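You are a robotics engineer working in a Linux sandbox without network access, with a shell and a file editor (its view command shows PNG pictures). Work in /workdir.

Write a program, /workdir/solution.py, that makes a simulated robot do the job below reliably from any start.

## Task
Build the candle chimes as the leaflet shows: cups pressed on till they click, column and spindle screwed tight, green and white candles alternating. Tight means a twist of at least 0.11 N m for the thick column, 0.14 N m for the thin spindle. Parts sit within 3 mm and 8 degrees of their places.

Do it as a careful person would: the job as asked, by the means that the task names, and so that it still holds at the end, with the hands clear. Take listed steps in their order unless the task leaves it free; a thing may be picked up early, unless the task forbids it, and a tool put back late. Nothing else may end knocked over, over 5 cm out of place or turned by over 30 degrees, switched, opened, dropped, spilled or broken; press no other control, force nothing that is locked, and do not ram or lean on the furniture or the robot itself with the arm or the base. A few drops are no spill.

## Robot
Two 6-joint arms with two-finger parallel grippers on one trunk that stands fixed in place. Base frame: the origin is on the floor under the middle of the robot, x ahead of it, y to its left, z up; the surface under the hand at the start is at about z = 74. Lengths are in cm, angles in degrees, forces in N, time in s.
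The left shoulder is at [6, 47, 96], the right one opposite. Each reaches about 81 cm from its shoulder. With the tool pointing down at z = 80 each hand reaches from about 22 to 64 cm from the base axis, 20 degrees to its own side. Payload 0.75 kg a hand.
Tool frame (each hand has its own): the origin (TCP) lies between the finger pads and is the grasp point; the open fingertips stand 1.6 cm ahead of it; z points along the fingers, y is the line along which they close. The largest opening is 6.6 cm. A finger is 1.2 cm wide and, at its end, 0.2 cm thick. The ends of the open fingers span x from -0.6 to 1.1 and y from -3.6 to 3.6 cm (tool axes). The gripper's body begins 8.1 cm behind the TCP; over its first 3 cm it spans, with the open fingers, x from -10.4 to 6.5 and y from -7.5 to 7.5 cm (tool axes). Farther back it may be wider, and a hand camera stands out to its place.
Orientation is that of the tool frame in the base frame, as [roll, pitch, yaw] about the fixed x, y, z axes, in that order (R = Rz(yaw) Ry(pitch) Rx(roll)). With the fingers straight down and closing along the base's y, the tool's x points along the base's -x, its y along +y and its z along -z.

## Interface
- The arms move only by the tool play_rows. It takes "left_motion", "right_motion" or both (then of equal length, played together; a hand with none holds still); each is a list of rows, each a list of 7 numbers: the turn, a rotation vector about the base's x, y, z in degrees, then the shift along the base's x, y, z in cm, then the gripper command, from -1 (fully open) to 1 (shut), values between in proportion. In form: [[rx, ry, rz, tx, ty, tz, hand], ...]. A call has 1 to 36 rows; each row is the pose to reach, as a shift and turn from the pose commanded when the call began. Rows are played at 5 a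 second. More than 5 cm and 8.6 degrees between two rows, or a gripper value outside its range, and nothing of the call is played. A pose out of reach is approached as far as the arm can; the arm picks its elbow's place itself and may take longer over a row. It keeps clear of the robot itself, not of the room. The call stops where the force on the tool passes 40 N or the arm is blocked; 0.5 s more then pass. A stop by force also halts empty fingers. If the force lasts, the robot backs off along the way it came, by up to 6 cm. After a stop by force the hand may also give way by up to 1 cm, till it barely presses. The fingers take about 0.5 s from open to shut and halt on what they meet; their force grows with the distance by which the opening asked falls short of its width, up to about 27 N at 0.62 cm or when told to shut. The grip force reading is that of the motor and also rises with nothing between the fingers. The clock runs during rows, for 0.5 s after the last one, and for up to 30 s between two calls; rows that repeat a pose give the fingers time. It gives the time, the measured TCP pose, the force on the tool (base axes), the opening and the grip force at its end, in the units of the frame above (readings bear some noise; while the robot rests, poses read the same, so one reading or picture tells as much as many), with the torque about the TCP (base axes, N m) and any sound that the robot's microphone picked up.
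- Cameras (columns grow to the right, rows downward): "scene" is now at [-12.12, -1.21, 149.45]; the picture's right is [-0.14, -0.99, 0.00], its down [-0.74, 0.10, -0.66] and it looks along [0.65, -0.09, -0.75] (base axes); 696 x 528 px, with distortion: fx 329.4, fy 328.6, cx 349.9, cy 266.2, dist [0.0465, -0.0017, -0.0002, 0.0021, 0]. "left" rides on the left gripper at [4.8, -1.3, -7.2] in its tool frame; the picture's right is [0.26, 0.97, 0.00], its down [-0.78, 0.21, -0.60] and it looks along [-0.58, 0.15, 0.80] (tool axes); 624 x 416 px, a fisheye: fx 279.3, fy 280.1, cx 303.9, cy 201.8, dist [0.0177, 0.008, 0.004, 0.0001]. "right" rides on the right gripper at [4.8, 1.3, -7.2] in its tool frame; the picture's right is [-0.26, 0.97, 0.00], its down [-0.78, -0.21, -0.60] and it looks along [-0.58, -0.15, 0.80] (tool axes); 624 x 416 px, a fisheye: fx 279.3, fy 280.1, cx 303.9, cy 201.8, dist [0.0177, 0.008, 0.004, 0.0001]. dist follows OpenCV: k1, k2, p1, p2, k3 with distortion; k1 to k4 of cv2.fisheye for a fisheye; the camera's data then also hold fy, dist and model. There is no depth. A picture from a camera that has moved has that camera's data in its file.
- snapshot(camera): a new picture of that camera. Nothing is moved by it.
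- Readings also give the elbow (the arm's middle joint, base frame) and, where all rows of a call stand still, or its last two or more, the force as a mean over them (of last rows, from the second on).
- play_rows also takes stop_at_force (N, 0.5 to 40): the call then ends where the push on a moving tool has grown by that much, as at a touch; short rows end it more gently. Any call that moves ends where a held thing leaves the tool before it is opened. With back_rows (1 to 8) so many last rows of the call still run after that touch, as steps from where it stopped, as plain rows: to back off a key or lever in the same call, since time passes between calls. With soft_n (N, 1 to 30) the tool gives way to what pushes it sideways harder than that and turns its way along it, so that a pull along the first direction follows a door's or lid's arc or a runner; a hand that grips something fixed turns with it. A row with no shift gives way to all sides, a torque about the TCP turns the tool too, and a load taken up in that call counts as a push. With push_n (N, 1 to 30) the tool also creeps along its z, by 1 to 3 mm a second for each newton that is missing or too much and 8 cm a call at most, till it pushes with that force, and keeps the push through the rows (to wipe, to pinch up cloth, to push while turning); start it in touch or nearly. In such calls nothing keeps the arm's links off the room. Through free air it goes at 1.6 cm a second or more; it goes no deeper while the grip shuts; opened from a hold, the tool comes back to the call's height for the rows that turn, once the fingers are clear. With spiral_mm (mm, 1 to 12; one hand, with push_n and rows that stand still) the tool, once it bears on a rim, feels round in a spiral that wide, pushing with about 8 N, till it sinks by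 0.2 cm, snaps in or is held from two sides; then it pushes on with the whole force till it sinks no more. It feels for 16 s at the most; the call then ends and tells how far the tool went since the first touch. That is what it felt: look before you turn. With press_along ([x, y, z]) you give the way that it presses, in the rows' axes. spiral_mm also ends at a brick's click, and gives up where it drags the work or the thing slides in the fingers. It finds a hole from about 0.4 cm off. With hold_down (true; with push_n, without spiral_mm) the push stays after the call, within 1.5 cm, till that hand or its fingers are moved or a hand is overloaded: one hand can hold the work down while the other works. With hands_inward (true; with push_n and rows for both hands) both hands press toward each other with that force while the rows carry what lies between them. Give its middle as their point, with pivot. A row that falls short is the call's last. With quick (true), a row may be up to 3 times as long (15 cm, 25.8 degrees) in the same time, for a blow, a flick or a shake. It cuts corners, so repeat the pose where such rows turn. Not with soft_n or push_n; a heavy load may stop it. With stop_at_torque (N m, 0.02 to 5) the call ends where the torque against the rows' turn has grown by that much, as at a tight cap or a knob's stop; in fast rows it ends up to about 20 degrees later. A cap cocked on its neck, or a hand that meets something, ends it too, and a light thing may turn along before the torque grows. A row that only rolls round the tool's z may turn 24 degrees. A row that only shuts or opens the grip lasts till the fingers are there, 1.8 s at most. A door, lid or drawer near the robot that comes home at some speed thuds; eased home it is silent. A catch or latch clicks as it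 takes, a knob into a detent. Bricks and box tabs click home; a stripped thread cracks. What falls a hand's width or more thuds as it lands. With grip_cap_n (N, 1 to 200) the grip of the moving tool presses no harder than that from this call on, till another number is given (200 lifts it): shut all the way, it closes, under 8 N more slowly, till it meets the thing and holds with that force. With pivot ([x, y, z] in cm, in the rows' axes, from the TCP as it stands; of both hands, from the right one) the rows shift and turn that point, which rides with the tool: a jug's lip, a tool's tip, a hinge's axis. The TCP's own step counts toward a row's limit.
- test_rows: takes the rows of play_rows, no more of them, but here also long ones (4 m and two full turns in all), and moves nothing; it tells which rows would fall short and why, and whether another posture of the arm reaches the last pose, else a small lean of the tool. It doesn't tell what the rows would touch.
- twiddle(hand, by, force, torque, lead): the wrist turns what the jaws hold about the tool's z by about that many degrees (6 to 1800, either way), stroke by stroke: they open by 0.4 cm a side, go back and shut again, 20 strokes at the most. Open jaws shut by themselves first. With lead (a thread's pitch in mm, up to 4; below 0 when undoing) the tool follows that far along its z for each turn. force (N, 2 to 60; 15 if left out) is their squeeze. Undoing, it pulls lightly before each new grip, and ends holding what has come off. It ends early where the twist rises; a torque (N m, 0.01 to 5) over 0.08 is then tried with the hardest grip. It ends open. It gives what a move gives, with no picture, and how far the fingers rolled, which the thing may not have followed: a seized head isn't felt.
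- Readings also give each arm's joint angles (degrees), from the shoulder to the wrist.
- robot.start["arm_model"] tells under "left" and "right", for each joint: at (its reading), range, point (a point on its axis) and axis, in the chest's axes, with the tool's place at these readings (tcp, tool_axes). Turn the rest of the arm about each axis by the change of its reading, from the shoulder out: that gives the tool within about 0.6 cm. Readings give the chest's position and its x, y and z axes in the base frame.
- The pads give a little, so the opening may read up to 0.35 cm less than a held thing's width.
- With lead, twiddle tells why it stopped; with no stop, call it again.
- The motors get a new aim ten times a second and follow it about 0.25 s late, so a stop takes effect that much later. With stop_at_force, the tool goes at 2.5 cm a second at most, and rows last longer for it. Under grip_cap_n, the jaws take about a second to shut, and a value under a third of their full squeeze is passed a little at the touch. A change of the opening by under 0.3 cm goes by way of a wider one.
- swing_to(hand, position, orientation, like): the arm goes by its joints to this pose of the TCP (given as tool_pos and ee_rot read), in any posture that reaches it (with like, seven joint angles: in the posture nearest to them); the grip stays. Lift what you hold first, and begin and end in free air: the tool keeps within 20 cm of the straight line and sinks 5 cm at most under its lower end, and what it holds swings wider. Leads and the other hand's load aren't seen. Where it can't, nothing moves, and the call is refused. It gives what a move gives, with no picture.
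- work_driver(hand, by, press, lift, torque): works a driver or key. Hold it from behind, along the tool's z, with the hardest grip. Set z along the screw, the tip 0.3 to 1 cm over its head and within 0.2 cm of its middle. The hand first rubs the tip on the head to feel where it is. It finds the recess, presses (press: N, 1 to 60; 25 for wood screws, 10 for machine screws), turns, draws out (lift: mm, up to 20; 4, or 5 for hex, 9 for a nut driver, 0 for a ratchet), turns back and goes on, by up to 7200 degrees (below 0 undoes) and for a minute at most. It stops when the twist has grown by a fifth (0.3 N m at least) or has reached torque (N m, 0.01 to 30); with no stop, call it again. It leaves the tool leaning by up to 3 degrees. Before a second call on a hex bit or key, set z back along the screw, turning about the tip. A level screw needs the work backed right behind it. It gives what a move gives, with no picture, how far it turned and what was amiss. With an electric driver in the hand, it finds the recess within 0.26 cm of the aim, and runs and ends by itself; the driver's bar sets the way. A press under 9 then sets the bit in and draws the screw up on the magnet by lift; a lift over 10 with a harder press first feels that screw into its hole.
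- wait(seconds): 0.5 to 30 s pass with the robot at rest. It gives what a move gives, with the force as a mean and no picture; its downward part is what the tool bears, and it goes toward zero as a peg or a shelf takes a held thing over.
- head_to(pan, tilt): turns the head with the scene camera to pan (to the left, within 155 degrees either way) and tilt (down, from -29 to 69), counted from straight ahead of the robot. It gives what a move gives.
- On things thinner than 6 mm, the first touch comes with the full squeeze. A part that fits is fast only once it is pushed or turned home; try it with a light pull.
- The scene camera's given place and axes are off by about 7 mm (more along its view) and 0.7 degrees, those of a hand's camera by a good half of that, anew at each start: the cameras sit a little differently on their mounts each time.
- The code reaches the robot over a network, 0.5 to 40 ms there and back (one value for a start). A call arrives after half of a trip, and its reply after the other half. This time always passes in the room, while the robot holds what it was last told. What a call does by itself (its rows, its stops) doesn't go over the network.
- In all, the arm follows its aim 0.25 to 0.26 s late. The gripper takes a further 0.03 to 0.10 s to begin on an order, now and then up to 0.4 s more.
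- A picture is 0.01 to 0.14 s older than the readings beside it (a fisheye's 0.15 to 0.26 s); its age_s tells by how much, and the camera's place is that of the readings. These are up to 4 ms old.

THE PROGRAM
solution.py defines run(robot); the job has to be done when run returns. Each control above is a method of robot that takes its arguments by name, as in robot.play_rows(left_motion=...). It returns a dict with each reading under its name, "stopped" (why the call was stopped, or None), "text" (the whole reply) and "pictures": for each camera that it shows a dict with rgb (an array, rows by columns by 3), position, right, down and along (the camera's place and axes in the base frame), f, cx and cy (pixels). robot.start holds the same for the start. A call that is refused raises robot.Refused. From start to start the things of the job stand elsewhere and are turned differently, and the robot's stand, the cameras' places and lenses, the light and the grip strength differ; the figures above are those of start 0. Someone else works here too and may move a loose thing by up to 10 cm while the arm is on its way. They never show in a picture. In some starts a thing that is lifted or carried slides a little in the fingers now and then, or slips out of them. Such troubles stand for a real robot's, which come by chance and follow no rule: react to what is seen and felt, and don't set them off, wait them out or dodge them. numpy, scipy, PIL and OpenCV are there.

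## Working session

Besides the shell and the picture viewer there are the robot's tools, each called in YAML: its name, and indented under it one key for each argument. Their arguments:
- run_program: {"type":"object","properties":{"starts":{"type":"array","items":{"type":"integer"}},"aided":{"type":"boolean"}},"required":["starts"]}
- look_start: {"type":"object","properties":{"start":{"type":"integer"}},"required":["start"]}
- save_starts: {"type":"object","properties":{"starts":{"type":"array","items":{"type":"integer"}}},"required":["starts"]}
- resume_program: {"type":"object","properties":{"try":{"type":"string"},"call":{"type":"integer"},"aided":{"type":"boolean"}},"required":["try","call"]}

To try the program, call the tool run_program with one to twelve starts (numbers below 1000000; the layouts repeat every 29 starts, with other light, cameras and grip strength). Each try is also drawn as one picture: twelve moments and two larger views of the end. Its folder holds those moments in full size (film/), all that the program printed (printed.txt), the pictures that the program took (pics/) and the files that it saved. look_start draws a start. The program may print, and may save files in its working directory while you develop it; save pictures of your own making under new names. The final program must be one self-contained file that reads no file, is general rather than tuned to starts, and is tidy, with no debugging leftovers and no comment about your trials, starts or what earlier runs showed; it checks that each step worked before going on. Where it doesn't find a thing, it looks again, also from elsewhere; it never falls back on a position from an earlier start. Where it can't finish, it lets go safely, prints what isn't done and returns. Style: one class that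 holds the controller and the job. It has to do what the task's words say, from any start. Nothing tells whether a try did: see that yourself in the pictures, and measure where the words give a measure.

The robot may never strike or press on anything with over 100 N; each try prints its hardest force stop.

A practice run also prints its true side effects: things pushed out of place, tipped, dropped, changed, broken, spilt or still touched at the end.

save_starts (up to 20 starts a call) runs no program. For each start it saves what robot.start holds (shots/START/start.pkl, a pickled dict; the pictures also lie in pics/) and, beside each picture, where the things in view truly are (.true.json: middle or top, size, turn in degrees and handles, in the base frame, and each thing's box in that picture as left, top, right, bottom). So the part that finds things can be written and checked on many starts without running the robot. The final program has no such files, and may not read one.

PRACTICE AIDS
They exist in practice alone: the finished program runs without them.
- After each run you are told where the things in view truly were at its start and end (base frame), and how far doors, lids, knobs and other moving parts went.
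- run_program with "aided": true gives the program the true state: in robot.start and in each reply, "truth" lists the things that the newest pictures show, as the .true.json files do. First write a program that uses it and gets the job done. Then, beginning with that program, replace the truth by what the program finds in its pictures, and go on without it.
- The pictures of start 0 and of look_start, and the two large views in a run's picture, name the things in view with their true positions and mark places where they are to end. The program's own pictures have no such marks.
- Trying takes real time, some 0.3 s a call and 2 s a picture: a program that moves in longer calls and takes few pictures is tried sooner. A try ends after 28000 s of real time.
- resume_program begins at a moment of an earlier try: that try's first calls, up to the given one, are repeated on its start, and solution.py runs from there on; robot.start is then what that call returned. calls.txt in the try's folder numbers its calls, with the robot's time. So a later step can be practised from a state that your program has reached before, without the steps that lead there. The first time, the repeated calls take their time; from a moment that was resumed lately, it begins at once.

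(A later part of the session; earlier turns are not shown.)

```bash
cd /workdir; cat src/f_job.py
```

```text
    # ---- Handling parts ----

    @staticmethod
    def new_seat(kind, parent, shift, turns=None, material=None):
        """A place for a part on another or on the table, with a penalty for each turn about it."""
        seat = SimpleNamespace(kind=kind, parent=parent, local=pose(shift), material=material,
                               turns=turns or dict.fromkeys(ALL_ROUND, 0), entry=0, tilt=55)
        if parent:
            seat.entry, seat.tilt = PARTS[kind].entry, PARTS[kind].tilt
        seat.threaded = bool(parent and PARTS[kind].torque)
        return seat

    def occupant(self, seat):
        return next((thing for thing in self.kit if thing.seat is seat), None)

    def offset(self, thing, seat):
        """A thing's pose in the axes of a seat."""
        return inverse(self.where(seat)) @ self.where(thing)

    def headroom(self, thing, tool):
        """How far a tool has to rise for its fingertips to be above a thing."""
        return self.cloud(thing)[:, 2].max() + 0.2 - fingertips(tool, 3)[:, 2].min()

    @staticmethod
    def is_fast(thing):
        return bool(thing.seat) and thing.kind in ("cup", "column", "bar", "spindle")

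    def unsettle(self, thing, amount):
        """A thing may have moved by about so many cm, in the ways that are open to it."""
        yaw = 10 * (thing.period > 0)
        if thing.parent in self.arms:
            ways = [10, 20, yaw, 0.8, 0.5, 0.8]
        elif self.is_fast(thing):
            ways = [0, 0, yaw, 0, 0, 0]
        elif thing.seat:
            ways = [5, 5, 3 * yaw, 0.2, 0.2, 0.3]
        elif lean(self.where(thing)) > 4 or thing.parent:
            ways = [6, 6, 10, 1, 1, 0.3]
        else:
            ways = [0, 0, yaw, 1, 1, 0]
        self.loosen(thing, np.multiply(ways, amount))

    def jolt(self, amount):
        """The foot may have slid by about so many cm, and what can turn on it may have turned."""
        self.loosen(self.foot, [0, 0, 18 * amount, amount, amount, 0])
        for thing in self.kit:
            if thing.seat and thing.period and not (thing.kind == "bar" and self.riders(thing)):
                self.loosen(thing, [0.5, 0.5, 4, 0, 0, 0])
                thing.turned = True

    def confirm(self, arm, *things):
        """Looks, and makes sure that these things are where they should be, or close by."""
        view = self.observe(arm)
        for thing in things:
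            for item in reversed(list(self.lineage(thing))):
                if thing in view.seen or item in view.seen:
                    continue
                self.unsettle(item, 0.7)
                if item.parent is arm or item is self.foot:
                    self.examine(view, item)
                fit = self.track(view, item)
                hinted = item.parent is arm or item.seat
                item.sure = (not fit or fit.good or fit.edges.share < 0.25 or self.is_fast(item)
                             or bool(hinted) and fit.score > 0.27)
                if not item.sure:
                    if not hinted:
                        self.lose(item)
                    raise RuntimeError(f"{item.name} is not where it was")

    def take(self, arm, thing, grasp):
        """Shuts the fingers on a thing."""
        def goal(lift):
            return raised(self.where(thing) @ grasp.pose, lift)

        planned = goal(0)
        headroom = self.headroom(thing, planned)
        arm.opening = grasp.width + 1.6
        self.travel(arm, goal(headroom + 2.5))
        self.unsettle(thing, 0.15)
        self.confirm(arm, thing)
        if np.linalg.norm(twist_between(planned, goal(0)) / [8, 8, 8, 1, 1, 1]) > 1.2:
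            raise RuntimeError(f"{thing.name} has shifted")
        if np.linalg.norm(twist_between(self.where(arm), goal(0))[3:5]) > 0.3:
            self.settle(arm, goal(headroom + 1), 0.3)
        self.line(arm, goal(0.8), 1.5, rest=1)
        self.unsettle(thing, 0.03)
        self.confirm(arm, thing)
        self.settle(arm, goal(0), 0.1 if thing.torque else 0.13, pace=0.4)
        self.shut(arm, thing, grasp)
        self.attach(thing, arm, self.where(thing), np.zeros(6))
        self.unsettle(thing, 0.15)

    def shut(self, arm, thing, grasp):
        if abs(self.grip(arm, 0) - grasp.width) > min(0.5, 0.6 * grasp.width):
            self.grip(arm, grasp.width + 1.6)
            self.unsettle(thing, 0.7)
            thing.sure = False
            raise RuntimeError(f"the fingers have missed {thing.name}")

    def pick(self, arm, thing, grasp):
        """Takes a thing, draws it out of its holder and measures how it sits in the fingers."""
        depth = thing.parent.shape.bounds[1, 2] if thing.parent else max(1, thing.entry - 0.7)
        self.take(arm, thing, grasp)
        self.rise(arm, depth + 1.5, 0.8)
        self.confirm(arm, thing)

    def let_go(self, arm, thing, parent, place):
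        """Takes the push off a thing and opens the fingers as far as there is room."""
        width, tool = self.opening(arm), self.where(arm)
        points = off_axis(place, self.obstacles(thing))
        points = points[points[:, 2] > fingertips(tool, width)[:, 2].min() + 0.1]
        self.attach(thing, parent, place, np.zeros(6))
        if parent and (thing.kind == "cup" or thing.tight):
            # The grip is eased first, so that the hand cannot undo what it has made fast.
            arm.opening = width + 0.45
            self.play(arm, [arm.aim])
        self.grip(arm, arm.opening, 1)
        self.grip(arm, width + (1.6 if self.clearance(arm, tool, width + 1.6, points) > 0.6 else 0.9))

    def misfit(self, arm, thing, seat, amount):
        """Looks how far a held thing is beside and above a seat; both may have moved a little."""
        self.unsettle(thing, amount)
        for item in self.lineage(seat.parent):
            self.unsettle(item, amount / 3)
        self.confirm(arm, thing, seat.parent)
        x, y, z = self.offset(thing, seat)[:3, 3]
        return np.hypot(x, y), z

    def lower(self, arm, thing, seat):
        """Brings a held thing down onto a seat; False if this grip does not allow that."""
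        def goal(lift):
            return raised(self.where(seat) @ trial @ spin(EZ, turn) @ inverse(thing.local), lift)

        grasp = SimpleNamespace(pose=inverse(thing.local), width=self.opening(arm))
        effort, turn = self.best_turn(arm, grasp, seat, self.obstacles(thing), {})
        if effort == np.inf or seat.threaded and (lean(thing.local) < 175 or grasp.width < 1.5):
            return False
        # After two misses it is tried a little beside the seat's middle, each time on another side.
        trial = pose(spin(EZ, 137 * thing.misses)[:3, 0] * 0.14 * (thing.misses > 1))
        if seat.threaded:
            turn += arm.side * self.joints_for(arm, goal(0))[5] + 155
        self.travel(arm, goal(seat.entry + 2))
        self.misfit(arm, thing, seat, 0.15)
        if np.linalg.norm(turn_of(thing.local @ grasp.pose)) > 7:
            raise RuntimeError(f"{thing.name} has turned in the fingers")
        if seat.parent is None:
            self.line(arm, goal(-0.15), 0.4, free=False)
            return True
        self.settle(arm, goal(seat.entry + 0.7), 0.2, 3)
        self.misfit(arm, thing, seat, 0.03)
        self.settle(arm, goal(seat.entry + 0.5), 0.1, 4)
        if self.press(arm, thing, seat, goal):
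            return True
        thing.misses += 1
        self.rise(arm, seat.entry + 1 - self.offset(thing, seat)[2, 3], 0.6)
        self.jolt(0.1)
        self.misfit(arm, thing, seat, 0.15)
        raise RuntimeError(f"{thing.name} has not gone onto its seat")

    def press(self, arm, thing, seat, goal):
        """Pushes a held thing home in stages, each only if it has entered; tells if it got there."""
        clicks = self.clicks
        stages = [seat.entry - 0.9] * (seat.entry > 1) + [-thing.push - more for more in (0, 0.5, 0.9)]
        for stage in stages:
            self.line(arm, goal(stage), 0.5 if seat.entry - stage > 4 else 0.3, free=False)
            if thing.kind == "cup" and self.clicks > clicks:
                return True
            aside, above = self.misfit(arm, thing, seat, 0.08)
            if seat.threaded:
                return aside < 0.17 and above < seat.entry + 0.1
            if aside > 0.4 or above > seat.entry - 0.3:
                return False
            if thing.kind != "cup" and above < (0.45 if stage == stages[-1] else 0.25) and stage <= 0:
                return True
        return False

    def screw(self, arm, thing, seat):
        """Runs a part down its thread, stroke by stroke, and then twists it tight."""
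        grasp, snug = next(self.grasps(thing, (0,))), False
        height = self.offset(thing, seat)[2, 3]
        for _ in range(16):
            self.attach(thing, seat.parent, raised(self.where(seat), height), np.zeros(6))
            thing.seat = seat
            if snug:
                twist = self.tighten(arm, thing.torque + 0.1)
                thing.tight, snug = twist > thing.torque, twist > 0.05
                if thing.tight:
                    return
            else:
                snug = not all(self.roll(arm, angle, stop_at_torque=0.09) and self.twist(arm) < 0.08
                               for angle in (0, 163) if angle > arm.side * arm.aim[5])
            self.let_go(arm, thing, seat.parent, raised(self.where(thing), -min(0.09, height)))
            arm.opening = 4.6
            self.roll(arm, -163)
            self.loosen(thing, [0.5, 0.5, 0, 0.02, 0.02, 0.06])
            self.jolt(0.3)
            self.confirm(arm, self.foot, thing)
            height, yaw = self.offset(thing, seat)[2, 3], heading(-self.where(arm)[:2, 0])
            point = self.where(thing)[:3, 3] + EZ * grasp.pose[2, 3]
            self.settle(arm, downward(point, yaw) @ pose(-EX * (0.27 if snug else 0.13)), 0.1, 4)
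            self.shut(arm, thing, grasp)
        raise LookupError(f"{thing.name} does not come tight")

    def twist(self, arm):
        """The clockwise torque that the hand puts on a thing, with the wrist's friction taken off."""
        return -self.read_pose(arm)[:3, 2] @ self.reading[arm.name + "_ft_torque"] - WRIST_FRICTION

    def tighten(self, arm, enough):
        """Twists on in small steps and gives the greatest twist felt.

        A stop on torque would not do here: the wrist springs back from it and undoes the thread.
        """
        greatest = 0
        for _ in range(12):
            self.roll(arm, arm.side * arm.aim[5] + 7)
            greatest = max(greatest, self.twist(arm))
            if greatest > enough or self.opening(arm) < 1.85:
                break
        return greatest

    def leave(self, arm, thing, seat):
        """Lets go of a thing on its seat, draws back and looks at it."""
        local, clicks = self.offset(thing, seat), self.clicks
        shift = local[:3, 3] * (0 if seat.parent else [1, 1, 0])
        place = self.where(seat) @ pose(shift, EZ * heading(local[:2, 0]) * (thing.period > 0))
        self.let_go(arm, thing, seat.parent, place)
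        if seat.parent:
            thing.seat = seat
            self.loosen(thing, np.multiply([1.5, 1.5, 0, 0.06, 0.06, 0.15], 1 - 0.6 * self.is_fast(thing)))
            self.jolt(0.25 if thing.torque else 0.05)
        else:
            self.tie(thing, self.dependence(arm, place[:3, 3]) * np.c_[[0, 0, thing.period > 0, 1, 1, 0]])
            self.unsettle(thing, 0.2)
        self.rise(arm, self.headroom(thing, self.where(arm)) + 1.5, 1.2)
        if thing.kind == "cup" and self.clicks < clicks:
            self.unseat(thing)
        self.confirm(arm, thing)

    def unseat(self, thing):
        self.attach(thing, None, self.where(thing), [2, 2, 2, 0.1, 0.1, 0.1])
        thing.seat = None

    def sits_well(self, thing):
        local, middle = self.offset(thing, thing.seat), EZ * thing.shape.middle[2]
        return np.linalg.norm(carry(local, middle) - middle) < 0.3 and lean(local) < 8

    def put_down(self, arm, *seats):
        """Leaves what a hand holds on a free part of the table, standing if that can be done."""
        thing = self.load(arm)
        seats = [*seats, *(seat for _, seat in self.table_seats(thing, [arm], arm))]
        for seat in seats:
            if thing.sure and thing.kind != "striker" and self.lower(arm, thing, seat):
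                self.leave(arm, thing, seat)
                return
        points, tools = self.obstacles(thing), []
        for seat, tilt in itertools.product(seats, range(-30, 55, 10)):
            tool = downward(seat.local[:3, 3], heading((seat.local - arm.shoulder)[:2, 3]), tilt)
            lowest = np.r_[carry(tool @ thing.local, thing.shape.cloud), fingertips(tool, 3)][:, 2].min()
            tool = raised(tool, TABLE + 0.2 - lowest)
            if self.effort(arm, tool, FULL_OPENING, 4, points) < 2:
                tools.append(tool)
        if not tools:
            raise LookupError(f"there is no place to put {thing.name} down")
        tool = min(tools, key=lambda tool: round(carry(tool @ thing.local, thing.shape.middle)[2], 1))
        self.travel(arm, raised(tool, 4))
        self.line(arm, tool, 0.5, free=False)
        self.let_go(arm, thing, None, self.where(thing))
        self.lose(thing)
        self.rise(arm, 6)

    def shift(self, thing, picks, next_arm):
        """Moves a thing to a free part of the table; tells whether there was a way to."""
        arms = [arm for arm in self.arms if any(way[1] is arm and way[0] < picks[0][0] + 1 for way in picks)]
        ways = [(*self.best_way(thing, picks, seat), penalty, seat)
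                for penalty, seat in self.table_seats(thing, arms, next_arm)]
        effort, arm, grasp, _, seat = min(ways, key=lambda way: way[0] + way[3], default=[np.inf] * 5)
        if effort == np.inf:
            return next_arm is not picks[0][1] and self.shift(thing, picks, picks[0][1])
        self.pick(arm, thing, grasp)
        self.put_down(arm, seat)
        return True

    # ---- The steps of the leaflet ----

    def take_stock(self, seat=None):
        """Frees the hands of all but a part for this seat, and makes sure of everything in doubt."""
        for arm in self.arms:
            thing = self.load(arm)
            if thing and not (thing.sure and seat and self.suits(thing, seat)):
                self.put_down(arm)
        self.find_all()

    @staticmethod
    def suits(thing, seat):
        return thing.kind == seat.kind and seat.material in (None, thing.material) and not thing.seat

    def place_foot(self):
        """One move toward having the foot where both arms can work on it; True once it is there."""
        foot = self.foot
        self.take_stock()
        self.work_place = self.choose_work_place()
        way = self.work_place - self.where(foot)[:3, 3]
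        if np.linalg.norm(way) > 1.5 and foot.relays < 3:
            screwing = min(self.arms, key=lambda arm: self.span(arm, self.work_place))
            for thing in self.in_the_way(self.work_place):
                picks = self.picks(thing)
                if picks and self.shift(thing, picks, screwing if thing.torque else picks[0][1]):
                    return False
            points = self.obstacles(foot, *self.riders(foot))
            places = [pose(way * share) @ self.where(foot) for share in np.linspace(0.2, 1, 5)]
            options = [(effort + sum(self.effort(arm, place @ grasp.pose, 2, 3, points) for place in places) / 3,
                        arm, grasp) for effort, arm, grasp in self.picks(foot)]
            effort, arm, grasp = min(options, key=lambda option: option[0], default=[np.inf] * 3)
            if effort < np.inf:
                self.slide(arm, grasp, way)
                return False
        self.work_place = None
        return True

    def slide(self, arm, grasp, way):
        """Draws the foot over the table by its stud."""
        foot = self.foot
        self.take(arm, foot, grasp)
        self.line(arm, pose(way + 0.8 * unit(way) - 0.2 * EZ) @ self.where(arm), 0.8, free=False)
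        foot.relays += 1
        self.let_go(arm, foot, None, resting(foot.shape, self.middle(foot), heading(self.where(foot)[:2, 0])))
        self.unsettle(foot, 0.5)
        foot.sure = False
        self.rise(arm, 7)
        self.observe(arm)

    def prepare(self, seat):
        """Chooses a part, arm and grasp for a seat; None if it first had to move the part nearer."""
        self.take_stock()
        spot = self.where(seat)[:3, 3]
        things = sorted((thing for thing in self.things if self.suits(thing, seat)),
                        key=lambda thing: (-thing.relays, np.linalg.norm(self.middle(thing) - spot)))
        for thing in things:
            picks = self.picks(thing)
            effort, arm, grasp = self.best_way(thing, picks, seat)
            if picks and effort > picks[0][0] + 3 and thing.kind != "striker" and thing.relays < 5:
                any_pick = [(grasp.penalty, arm, grasp) for grasp in self.grasps(thing) for arm in self.arms]
                least, next_arm, _ = self.best_way(thing, any_pick, seat)
                detour = 3 + 5 * thing.relays + 4 * (thing.kind == "candle")
                if effort > picks[0][0] + least + detour and self.shift(thing, picks, next_arm):
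                    thing.relays += 1
                    return None
            if effort < np.inf:
                return arm, thing, grasp
        neighbours = [(np.linalg.norm(self.middle(item) - self.middle(thing)), item) for thing in things
                      for item in self.things if item.entry and not item.parent and item not in things]
        for distance, item in sorted(neighbours, key=lambda pair: pair[0]):
            if distance < 14 and item.relays < 2 and (picks := self.picks(item)):
                item.relays += 1
                if self.shift(item, picks, picks[0][1]):
                    return None
        raise LookupError(f"no hand can bring a {seat.kind} to its seat")

    def fill(self, seat):
        """One move toward having a part on a seat."""
        self.take_stock(seat)
        arm = next((arm for arm in self.arms if self.load(arm)), None)
        thing = self.occupant(seat)
        if thing:
            effort, arm, grasp = self.best_way(thing, self.picks(thing), seat)
            if effort == np.inf:
                raise LookupError(f"no hand can get at {thing.name}")
            self.take(arm, thing, grasp)
        else:
            if not arm:
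                if not (plan := self.prepare(seat)):
                    return
                self.pick(*plan)
                arm = plan[0]
            thing = self.load(arm)
            if not self.lower(arm, thing, seat):
                self.put_down(arm)
                return
        if seat.threaded:
            self.screw(arm, thing, seat)
        self.leave(arm, thing, seat)

    def is_done(self, seat):
        thing = self.occupant(seat)
        return thing and (thing.tight or not seat.threaded)

    def fill_seats(self):
        """One move toward having a part on each seat so far; True once they all sit well."""
        for seat in self.seats:
            thing = self.occupant(seat)
            if thing and thing.sure and not (self.is_fast(thing) or self.riders(thing) or self.sits_well(thing)):
                self.unseat(thing)
            if not self.is_done(seat):
                self.fill(seat)
                return False
        certain = all(self.occupant(seat).sure for seat in self.seats)
        self.take_stock()
        return certain

    def square_bar(self, bar, spindle):
        """Pushes the clamped bar round with two open fingers till it lies between the cups.

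        It is only ever pushed clockwise, which cannot undo a thread.
        """
        def surplus():
            return (heading(self.offset(bar, bar.seat)[:2, 0]) + 6) % 90 - 6

        self.take_stock()
        if surplus() < 4 + 3 * bar.relays:
            return True
        bar.relays += 1
        arm = min(self.arms, key=lambda arm: self.span(arm, self.middle(bar)) + 2 * (arm.parked > 0))
        tool = min((downward(self.where(bar)[:3, 3], heading(self.where(bar)[:2, 0]) + turn)
                    @ pose((-0.3, 0, -1.6)) for turn in (-30, 150)),
                   key=lambda tool: abs(arm.side * self.joints_for(arm, tool)[5] + 65))
        arm.opening = 5.4
        self.travel(arm, raised(tool, 11))
        self.settle(arm, raised(tool, 2), 0.25, pace=1.5)
        self.settle(arm, tool, 0.1, pace=0.5)
        self.grip(arm, arm.opening, 1)
        slack = 24
        for _ in range(4):
            self.roll(arm, arm.side * arm.aim[5] + surplus() + slack, stop_at_torque=0.45)
            self.jolt(0.2)
            self.foot.turned = True
            self.confirm(arm, self.foot, bar)
            slack = 0
            if surplus() < 2.5:
                break
        self.roll(arm, arm.side * arm.aim[5] - 20)
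        self.rise(arm, self.headroom(spindle, self.where(arm)) + 1.5)
        self.jolt(0.05)
        self.confirm(arm, self.foot, bar)
        return False

    def persist(self, step, *arguments):
        """Repeats a step until it is done, drawing back after each mishap."""
        for _ in range(16):
            try:
                if step(*arguments):
                    return
            except (RuntimeError, self.robot.Refused) as mishap:
                print(f"Trying again: {mishap}.")
                self.draw_back()
        raise LookupError("too many mishaps")

    def draw_back(self):
        """Opens and raises a hand that is at work and carries nothing."""
        for arm in self.arms:
            if not arm.parked and not self.load(arm):
                self.grip(arm, arm.opening or self.opening(arm) + 1.6)
                self.rise(arm, 3)

    def mount(self, kind, parent, shift, turns=None, material=None):
        seat = self.new_seat(kind, parent, shift, turns, material)
        self.seats.append(seat)
        self.persist(self.fill_seats)
        return self.occupant(seat)

    def build(self):
        foot = self.foot
        crosswise = {turn: 1.5 * abs(np.cos(np.radians(turn))) ** 0.3 for turn in ALL_ROUND}
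        self.persist(self.survey)
        self.persist(self.place_foot)
        pegs = [carry(spin(EZ, angle), [PEG_RADIUS, 0, 0.8]) for angle in range(45, 360, 90)]
        side = min(self.arms, key=lambda arm: arm.parked).side
        cups = [self.mount("cup", foot, peg)
                for peg in sorted(pegs, key=lambda peg: side * carry(self.where(foot), peg)[1])]
        # Once the column stands, the foot cannot be drawn by its stud, nor can a hand reach across it.
        self.persist(self.place_foot)
        self.persist(self.prepare, self.new_seat("spindle", foot, EZ * 8.2))
        column = self.mount("column", foot, EZ * 1.4)
        # The bar is to lie between the cups, in the direction that leaves most room for the candles.
        # It is laid on short of that, since the spindle draws it along as it comes tight.
        toward = heading(carry(inverse(self.where(column)), self.arms[0].shoulder[:3, 3]))
        bar = self.mount("bar", column, EZ * 6.2, {
            turn + BAR_LEAD: 3 * np.sin(np.radians(turn - toward)) ** 2 for turn in range(0, 360, 90)})
        spindle = self.mount("spindle", column, EZ * 6.8)
        self.persist(self.square_bar, bar, spindle)
        for x in (-PIN_RADIUS, PIN_RADIUS):
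            self.mount("bell", bar, (x, 0, 0.6))
        for cup in cups:
            angle = heading(carry(inverse(self.where(bar)), self.middle(cup)))
            self.mount("candle", cup, EZ * 1.3, material="green" if angle % 180 < 90 else "white")
        wheel = self.mount("wheel", spindle, EZ * 6.4, {
            turn + heading(bar.local[:2, 0]): penalty for turn, penalty in crosswise.items()})
        for x in (-EYELET_RADIUS, EYELET_RADIUS):
            self.mount("striker", wheel, (x, 0, -5.3), crosswise)
        for thing in self.kit:
            thing.sure = thing.sure and (not thing.seat or self.is_fast(thing))
        self.persist(self.fill_seats)

    def clear_hands(self):
        self.draw_back()
        for arm in sorted(self.arms, key=lambda arm: arm.parked):
            if self.load(arm):
                self.put_down(arm)
            self.park(arm)
        return True

    def work(self):
        """Does the whole job; where it cannot, it leaves things safe and says what is missing."""
        for phase in (self.build, lambda: self.persist(self.clear_hands)):
            try:
                phase()
            except (LookupError, self.robot.Refused) as trouble:
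                print(f"Cannot go on: {trouble}.")
        undone = [thing.name for thing in self.kit
                  if thing.entry and not (thing.seat and self.is_done(thing.seat))]
        print(f"Not done: {', '.join(undone)}." if undone else "The chimes are built.")


def run(robot):
    ChimesBuilder(robot).work()
```

```bash
cd /workdir; sed -n 1,330p src/a_head.py
```

```text
"""Builds the candle chimes with two arms.

Every part has a shape model that is fitted to the edges in the pictures. One Kalman filter holds
the poses of the parts together with the errors of the arms and cameras, so each look also
calibrates the robot. Lengths are in cm and angles in degrees; a pose is a 4 x 4 matrix.
"""
import itertools
from types import SimpleNamespace

import cv2
import numpy as np

TABLE = 74.0
EX, EY, EZ = np.eye(3)

# The arms.
UPPER_ARM, FOREARM, HAND = np.array([5.95, 0.0, 30.0]), 30.0, 19.975
JOINT_LOW = np.array([-120.0, -60.0, 26.0, -100.0, 12.0, -168.0])
JOINT_HIGH = np.array([120.0, 68.0, 160.0, 100.0, 121.0, 168.0])
FULL_OPENING, PINCH, WRIST_FRICTION = 6.6, np.array([0.3, 0.0, 1.2]), 0.06
# Sections of a finger in tool axes: z, least and greatest x, least and greatest y from its pad.
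FINGER = np.array([[-8.1, -1.7, 2.0, 0.7, 2.5], [-6.2, -1.7, 1.95, 0.7, 2.53],
                   [-5.4, -1.65, 2.77, 0.62, 2.51], [-4.75, -1.6, 2.68, 0.57, 2.51],
                   [-4.0, -1.55, 1.95, 0.51, 2.44], [-0.85, -0.92, 1.32, 0.22, 1.08],
                   [1.48, -0.16, 0.83, 0.0, 0.12]])
# Opposite corners of boxes round the rail, camera, motor, bracket and wrist, in tool axes.
BODY = np.array([[[-1.9, -7.5, -10.4], [1.9, 7.5, -7.4]], [[2.0, -2.6, -9.6], [6.5, 2.6, -7.0]],
                 [[-3.8, -2.3, -14.0], [2.8, 2.3, -9.0]], [[-10.6, -2.4, -13.8], [-3.8, 2.4, -9.8]],
                 [[-4.0, -4.0, -24.0], [4.0, 4.0, -13.3]]])
PLATE_EDGE, PLATE_TOP = 18.3, 83.3

# The chimes.
FOOT_RADIUS, PEG_RADIUS, PIN_RADIUS, EYELET_RADIUS = 8.0, 5.22, 4.5, 6.83
BAR_LEAD = 40
ALL_ROUND = range(0, 360, 15)


def handle(height, width, yaws=ALL_ROUND, offset=0.0, penalty=0.0):
    """A place for the fingertips on a part: how high, how far along its x, and from which sides."""
    return SimpleNamespace(**locals())


def part(material, count=1, period=0, handles=(), entry=0.0, push=0.2, tilt=55, torque=0.0, holds=()):
    """A kind of thing.

    It looks the same after a turn by period (0: it is round). It meets its seat entry cm above
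    home, is aimed push cm below it with the hand tilted by tilt at most, and is screwed on with
    torque. A holder has sockets for another kind at the places along its x that holds lists.
    """
    return SimpleNamespace(**locals())


PARTS = {
    "foot": part("brass", period=90, handles=[handle(1.45, 0.53)]),
    "cup": part("brass", 4, handles=[handle(1.5, 2.0)], entry=0.8, push=0.9, tilt=30),
    "column": part("brass", entry=0.8, push=0.0, tilt=0, torque=0.11, handles=[
        handle(2.8, 2.05), handle(6.3, 0.55, penalty=6.0)]),
    "bar": part("brass", period=180, entry=1.4, handles=[
        handle(0.05, 1.77, (0, 180)), *[handle(0.05, 1.77, (0, 180), x, 1.0) for x in (-2, 2)],
        *[handle(0.7, 0.53, ALL_ROUND, x, 5.0) for x in (-PIN_RADIUS, PIN_RADIUS)]]),
    "spindle": part("brass", entry=0.8, push=0.0, tilt=0, torque=0.14, handles=[
        handle(0.55, 2.05), handle(6.6, 0.48, penalty=4.0)]),
    "bell": part("steel", 2, handles=[handle(0.2, 3.25)], entry=1.2),
    "candle": part("wax", 4, handles=[handle(4.6, 1.08)], entry=1.5, push=0.1),
    "wheel": part("brass", period=180, handles=[handle(1.8, 1.7)], entry=2.2),
    "striker": part("striker", 2, period=180, entry=6.15, push=0.0, handles=[
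        handle(7.1, 0.46, (0, 180)), handle(7.0, 2.4, (90, 270), penalty=9.0)]),
    "rack": part("wood", period=180, holds=("candle", (-7.5, -2.5, 2.5, 7.5))),
    "block": part("wood", period=180, holds=("striker", (-3.05, 3.05))),
    "rest": part("wood", period=180),
}


def unit(v):
    return v / np.maximum(np.linalg.norm(v, axis=-1, keepdims=True), 1e-9)


def pose(shift=(0, 0, 0), turn=(0, 0, 0)):
    """The pose with this origin and this rotation vector."""
    matrix = np.eye(4)
    matrix[:3, :3] = cv2.Rodrigues(np.radians(np.asarray(turn, float)))[0]
    matrix[:3, 3] = shift
    return matrix


def spin(axis, angle):
    return pose(turn=axis * angle)


def turn_of(matrix):
    return np.degrees(cv2.Rodrigues(matrix[:3, :3].copy())[0].ravel())


def inverse(matrix):
    result = np.eye(4)
    result[:3, :3] = matrix[:3, :3].T
    result[:3, 3] = -matrix[:3, 3] @ matrix[:3, :3]
    return result


def carry(matrix, points):
    return points @ matrix[:3, :3].T + matrix[:3, 3]


def nudged(matrix, twist):
    """Turns a pose about its own origin by twist[:3] and shifts it by twist[3:]."""
    result = pose(turn=twist[:3]) @ matrix
    result[:3, 3] = matrix[:3, 3] + twist[3:]
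    return result


def twist_between(start, end):
    return np.r_[turn_of(end @ inverse(start)), end[:3, 3] - start[:3, 3]]


def lever(offset):
    """Turns a twist about a point into the same twist about another, so far from it."""
    matrix = np.eye(6)
    matrix[3:, :3] = np.radians(np.cross(np.eye(3), offset).T)
    return matrix


def raised(matrix, height):
    return pose(EZ * height) @ matrix


def heading(vector):
    return np.degrees(np.arctan2(vector[1], vector[0]))


def lean(matrix):
    return np.degrees(np.arccos(np.clip(matrix[2, 2], -1, 1)))


def downward(point, yaw, tilt=0.0):
    """A tool pose with the fingers down, the camera facing yaw, and the fingers tilted that way."""
    return pose(point, EZ * yaw) @ spin(EY, 180 - tilt)


def hand_boxes(opening):
    """Boxes round both fingers together, and round the hand's body with a margin."""
    levels = np.array([-5.4, -4.0, -2.4, -1.0, 0.0, 0.8, 1.6])
    low, high, _, back = (np.interp(levels[:-1], FINGER[:, 0], row) for row in FINGER.T[1:])
    levels[0] = FINGER[0, 0]
    fingers = np.stack([np.c_[low, -back - opening / 2, levels[:-1]],
                        np.c_[high, back + opening / 2, levels[1:]]], 1)
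    return np.r_[fingers, BODY + [[-0.6], [0.6]]]


def corners_of(boxes):
    return np.array([corner for low, high in boxes for corner in itertools.product(*zip(low, high))])


BODY_CORNERS = corners_of(BODY)


def fingertips(tool, opening):
    return carry(tool, corners_of([[[-0.16, -opening / 2, 1.6], [0.83, opening / 2, 1.6]]]))


def box_distance(boxes, place, points):
    """The least distance between points and boxes that ride on a pose."""
    local = carry(inverse(place), points)
    local = local[((local > boxes[:, 0].min(0) - 4) & (local < boxes[:, 1].max(0) + 4)).all(1)]
    gaps = np.maximum(boxes[:, :1] - local, local - boxes[:, 1:]).clip(0)
    return np.sqrt(np.einsum("ijk,ijk->ij", gaps, gaps).min(initial=16))


def line_distance(start, end, points):
    """The least distance between points and a stretch of a line."""
    way = end - start
    along = np.clip((points - start) @ way / (way @ way + 1e-9), 0, 1)
    return np.linalg.norm(points - start - along[:, None] * way, axis=1).min(initial=99)


def off_axis(place, points):
    """Leaves out the points of a pin that runs through a part at this pose."""
    return points[np.linalg.norm(carry(inverse(place), points)[:, :2], axis=1) > 0.65]


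def link_poses(side, joints):
    """Poses of the six joints and of the tool from the shoulder; side is 1 for the right arm."""
    axes = (EZ * side, EY, EY, EZ * side, EY, EZ * side)
    links = (EZ * 0, EZ * 0, UPPER_ARM, EZ * 20, EZ * (FOREARM - 20), EZ * 10.5)
    poses = [np.eye(4)]
    for axis, link, angle in zip(axes, links, joints):
        poses.append(poses[-1] @ pose(link, axis * angle))
    return poses[1:] + [poses[-1] @ pose(EZ * (HAND - 10.5))]


def solve_joints(side, tool):
    """Joint angles, elbow up, for a tool pose from the shoulder; stretched if it is too far."""
    wrist = tool[:3, 3] - HAND * tool[:3, 2]
    span, upper = np.linalg.norm(wrist), np.linalg.norm(UPPER_ARM)
    slope = heading((wrist[2], np.hypot(*wrist[:2])))
    cosines = [(upper ** 2 + span ** 2 - FOREARM ** 2) / (2 * upper * span),
               (FOREARM ** 2 + span ** 2 - upper ** 2) / (2 * FOREARM * span)]
    above, below = np.degrees(np.arccos(np.clip(cosines, -1, 1)))
    above += heading(UPPER_ARM[::-2])
    rest = spin(EY, -slope - below) @ spin(EZ, -heading(wrist)) @ tool
    return np.array([side * heading(wrist), slope - above, above + below,
                     side * heading(rest[:2, 2]), lean(rest),
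                     side * heading((-rest[2, 0], rest[2, 1]))])


def weight_torques(joints):
    """Roughly what the arm's own weight puts on each joint, in N m."""
    _, shoulder, elbow, roll, wrist, _ = np.radians(joints)
    slope = shoulder + elbow
    hand = 0.7 * (np.sin(slope) * np.cos(wrist) + np.cos(slope) * np.cos(roll) * np.sin(wrist))
    forearm = hand + 3.53 * np.sin(slope)
    return np.array([0, forearm + 6.18 * np.sin(shoulder + 0.196), forearm, 0, hand, 0])


def loft(rings, step=0.22):
    """A solid through rings of corners: points along its edges, and its convex slices."""
    rings = np.array(rings, float)
    nexts, corners = np.roll(rings, -1, 1), rings.shape[1]
    faces = unit(np.cross(nexts[1:] - rings[:-1], rings[1:] - nexts[:-1]))
    start, end, face_a, face_b = (np.concatenate(pair).reshape(-1, 3) for pair in (
        (rings[1:-1], rings[:-1]), (nexts[1:-1], rings[1:]),
        (faces[:-1], faces), (faces[1:], np.roll(faces, 1, 1))))
    count = np.maximum(1, np.round(np.linalg.norm(end - start, axis=1) / step)).astype(int)
    edge = np.repeat(np.arange(len(start)), count)
    along = ((end - start) / count[:, None])[edge]
    place = np.arange(len(edge)) - (np.cumsum(count) - count)[edge] + 0.5
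    middles = rings.mean(1)
    axis = unit(np.cross(rings - middles[:, None], nexts - middles[:, None]).sum((0, 1)))
    sides, slices = np.arange(16) * corners // 16, []
    rising = np.flatnonzero(np.diff(middles @ axis) > 0.01)
    for k in rising:
        normals = faces[k, sides]
        depth = (normals * (rings[k, sides] - middles[k])).sum(1) * (0.975 if corners > 4 else 1)
        slices.append(np.r_[np.c_[normals, normals @ middles[k] + depth - 0.03],
                            [[*axis, axis @ middles[k + 1] - 0.005],
                             [*-axis, -axis @ middles[k] - 0.005]]])
    return dict(points=start[edge] + along * place[:, None], along=along, face_a=face_a[edge],
                face_b=face_b[edge], slices=np.float32(slices).reshape(-1, 18, 4),
                corners=np.concatenate([rings[rising + k][:, sides] for k in (0, 1)], 1))


def lathe(profile, place=np.eye(4), corners=32, step=0.22):
    """A turned solid from (radius, height) pairs."""
    angle = np.arange(corners) * 2 * np.pi / corners
    return loft([carry(place, np.c_[r * np.cos(angle), r * np.sin(angle), np.full(corners, z)])
                 for r, z in profile], step)


def rod(radius, low, high, place, step=0.22):
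    return lathe([(0, low), (radius, low), (radius, high), (0, high)], place, 16, step)


def prism(sections, place=np.eye(4), step=0.22):
    """A solid through rectangles (z, least x, greatest x, least y, greatest y)."""
    rings = np.array([[[a, c, z], [b, c, z], [b, d, z], [a, d, z]] for z, a, b, c, d in sections])
    caps = np.repeat(rings.mean(1, keepdims=True), 4, 1)
    return loft(carry(place, np.r_[caps[:1], rings, caps[-1:]]), step)


def box(length, width, height, place=np.eye(4), step=0.4):
    return prism([(z, -length / 2, length / 2, -width / 2, width / 2) for z in (0, height)],
                 place, step)


def shape(*solids, contrast=5.0):
    """Joins solids; contrast is the change of colour per pixel that makes an edge half clear."""
    result = SimpleNamespace(**{key: np.concatenate([s[key] for s in solids]) for key in solids[0]})
    result.contrast = contrast
    points = result.points
    result.crease = (result.face_a * result.face_b).sum(1) < 0.89
    result.bounds = np.array([points.min(0), points.max(0)])
    result.middle = result.bounds.mean(0)
    result.radius = np.linalg.norm(points - result.middle, axis=1).max()
    result.cloud = points[np.unique(np.round(points / 0.6), axis=0, return_index=True)[1]]
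    heights = [-carry(spin(EX, roll), points - result.middle)[:, 2].min() for roll in range(-2, 184, 2)]
    result.rolls = [2 * k for k in range(91) if heights[k + 1] < min(heights[k], heights[k + 2])]
    return result


SHAPES = {
    "foot": shape(
        lathe([(0, 0), (8, 0), (8, 0.52), (7.8, 0.75), (1.6, 0.78)], corners=96, step=0.9),
        lathe([(1.7, 0.78), (1.6, 0.78), (1.22, 1.38), (0.27, 1.38), (0.27, 2.2), (0, 2.2)]),
        *[lathe([(0.24, 0.78), (0.24, 1.54), (0, 1.54)], spin(EZ, a) @ pose(EX * PEG_RADIUS), 16)
          for a in range(45, 360, 90)]),
    "cup": shape(lathe([(0, 0), (0.92, 0), (0.92, 0.72), (1.45, 1.18), (1.45, 1.28), (1.07, 1.28),
                        (1.08, 2.8), (0.79, 2.8), (0.62, 2.6)])),
    "column": shape(lathe([(0, 0), (1.13, 0), (1.13, 1.06), (0.66, 1.69), (1.05, 2.5),
                           (1.05, 4.53), (0.61, 5.67), (1.1, 5.88), (1.1, 6.2), (0.29, 6.2),
                           (0.29, 7.45), (0.12, 7.6), (0, 7.6)])),
    "bar": shape(
        box(10.8, 1.79, 0.58, step=0.22), lathe([(0.6, 0.58), (0.38, 0.58), (0.38, 0)], corners=16),
        *[lathe([(0.5, 0.58), (0.27, 0.58), (0.27, 1.8), (0, 1.8)], pose(EX * x), 16)
          for x in (-PIN_RADIUS, PIN_RADIUS)]),
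    "spindle": shape(lathe([(0, 0), (1.09, 0), (1.09, 1.98), (0.38, 2.6), (0.38, 6.1), (0.8, 6.1),
                            (0.8, 6.4), (0.25, 6.4), (0.25, 8.38), (0, 8.6)])),
    "bell": shape(lathe([(0, 0), (1.71, 0), (1.71, 0.85), (1.46, 1.48), (0.86, 1.96), (0.24, 2.14),
                         (0.34, 2.38), (0.19, 2.68), (0, 2.68)]), contrast=2.7),
    "candle": shape(lathe([(0, 0), (0.59, 0), (0.59, 5.6), (0.21, 6.2), (0, 6.2)])),
    "wheel": shape(
        lathe([(0, 0), (0.88, 0), (0.88, 3.4), (0.27, 3.4), (0.27, 3)]),
        rod(0.19, -6.2, 6.2, pose(EZ * 0.23, EY * 90), 0.4),
        *[lathe([(0, 0.03), (0.68, 0.03), (0.68, 0.89), (0.38, 0.89), (0.2, 0.7)], pose(EX * x), 16)
          for x in (-EYELET_RADIUS, EYELET_RADIUS)],
        *[prism([(z, -0.04, 0.04, -y, y) for z, y in ((0.7, 0.25), (5.13, 1.4), (5.85, 0.59))],
                pose(EZ * 0.77, EZ * (22.5 + a)) @ spin(EX, 22.2) @ spin(EY, 90), 0.4)
          for a in range(0, 360, 45)]),
    "striker": shape(
        lathe([(0, 0), (0.18, 0), (0.18, 6.15), (0.59, 6.15), (0.59, 6.38), (0.18, 6.38),
               (0.18, 7.6)], corners=16),
        *[rod(0.61, -0.26, 0.26, pose((x, 0, z), EX * 90))
          for x, z in ((-0.62, 7.54), (0.62, 7.54), (0, 8.43))]),
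    "rack": shape(box(18.2, 3.2, 1.87)),
    "block": shape(box(10.0, 4.0, 3.45)),
    "rest": shape(box(6.0, 1.0, 0.4), *[box(1.0, 4.0, 1.2, pose(EX * x)) for x in (-3.5, 3.5)]),
    "plate": shape(box(20, 200, PLATE_TOP - TABLE, pose((PLATE_EDGE - 10, 0, TABLE)), 10)),
    "finger": shape(prism(FINGER, step=0.15)),
    "thumb": shape(prism(FINGER[:, [0, 1, 2, 4, 3]] * [1, 1, 1, -1, -1], step=0.15)),
}


def project(view, points):
    """Pixels of points given in the base frame."""
    x, y, z = carry(inverse(view.pose), points).T
    k = view.dist
    if view.fisheye:
        across = np.maximum(np.hypot(x, y), 1e-9)
        angle = np.arctan2(across, z)
        scale = angle * np.polyval([k[3], k[2], k[1], k[0], 1], angle ** 2) / across
        x, y = x * scale, y * scale
```

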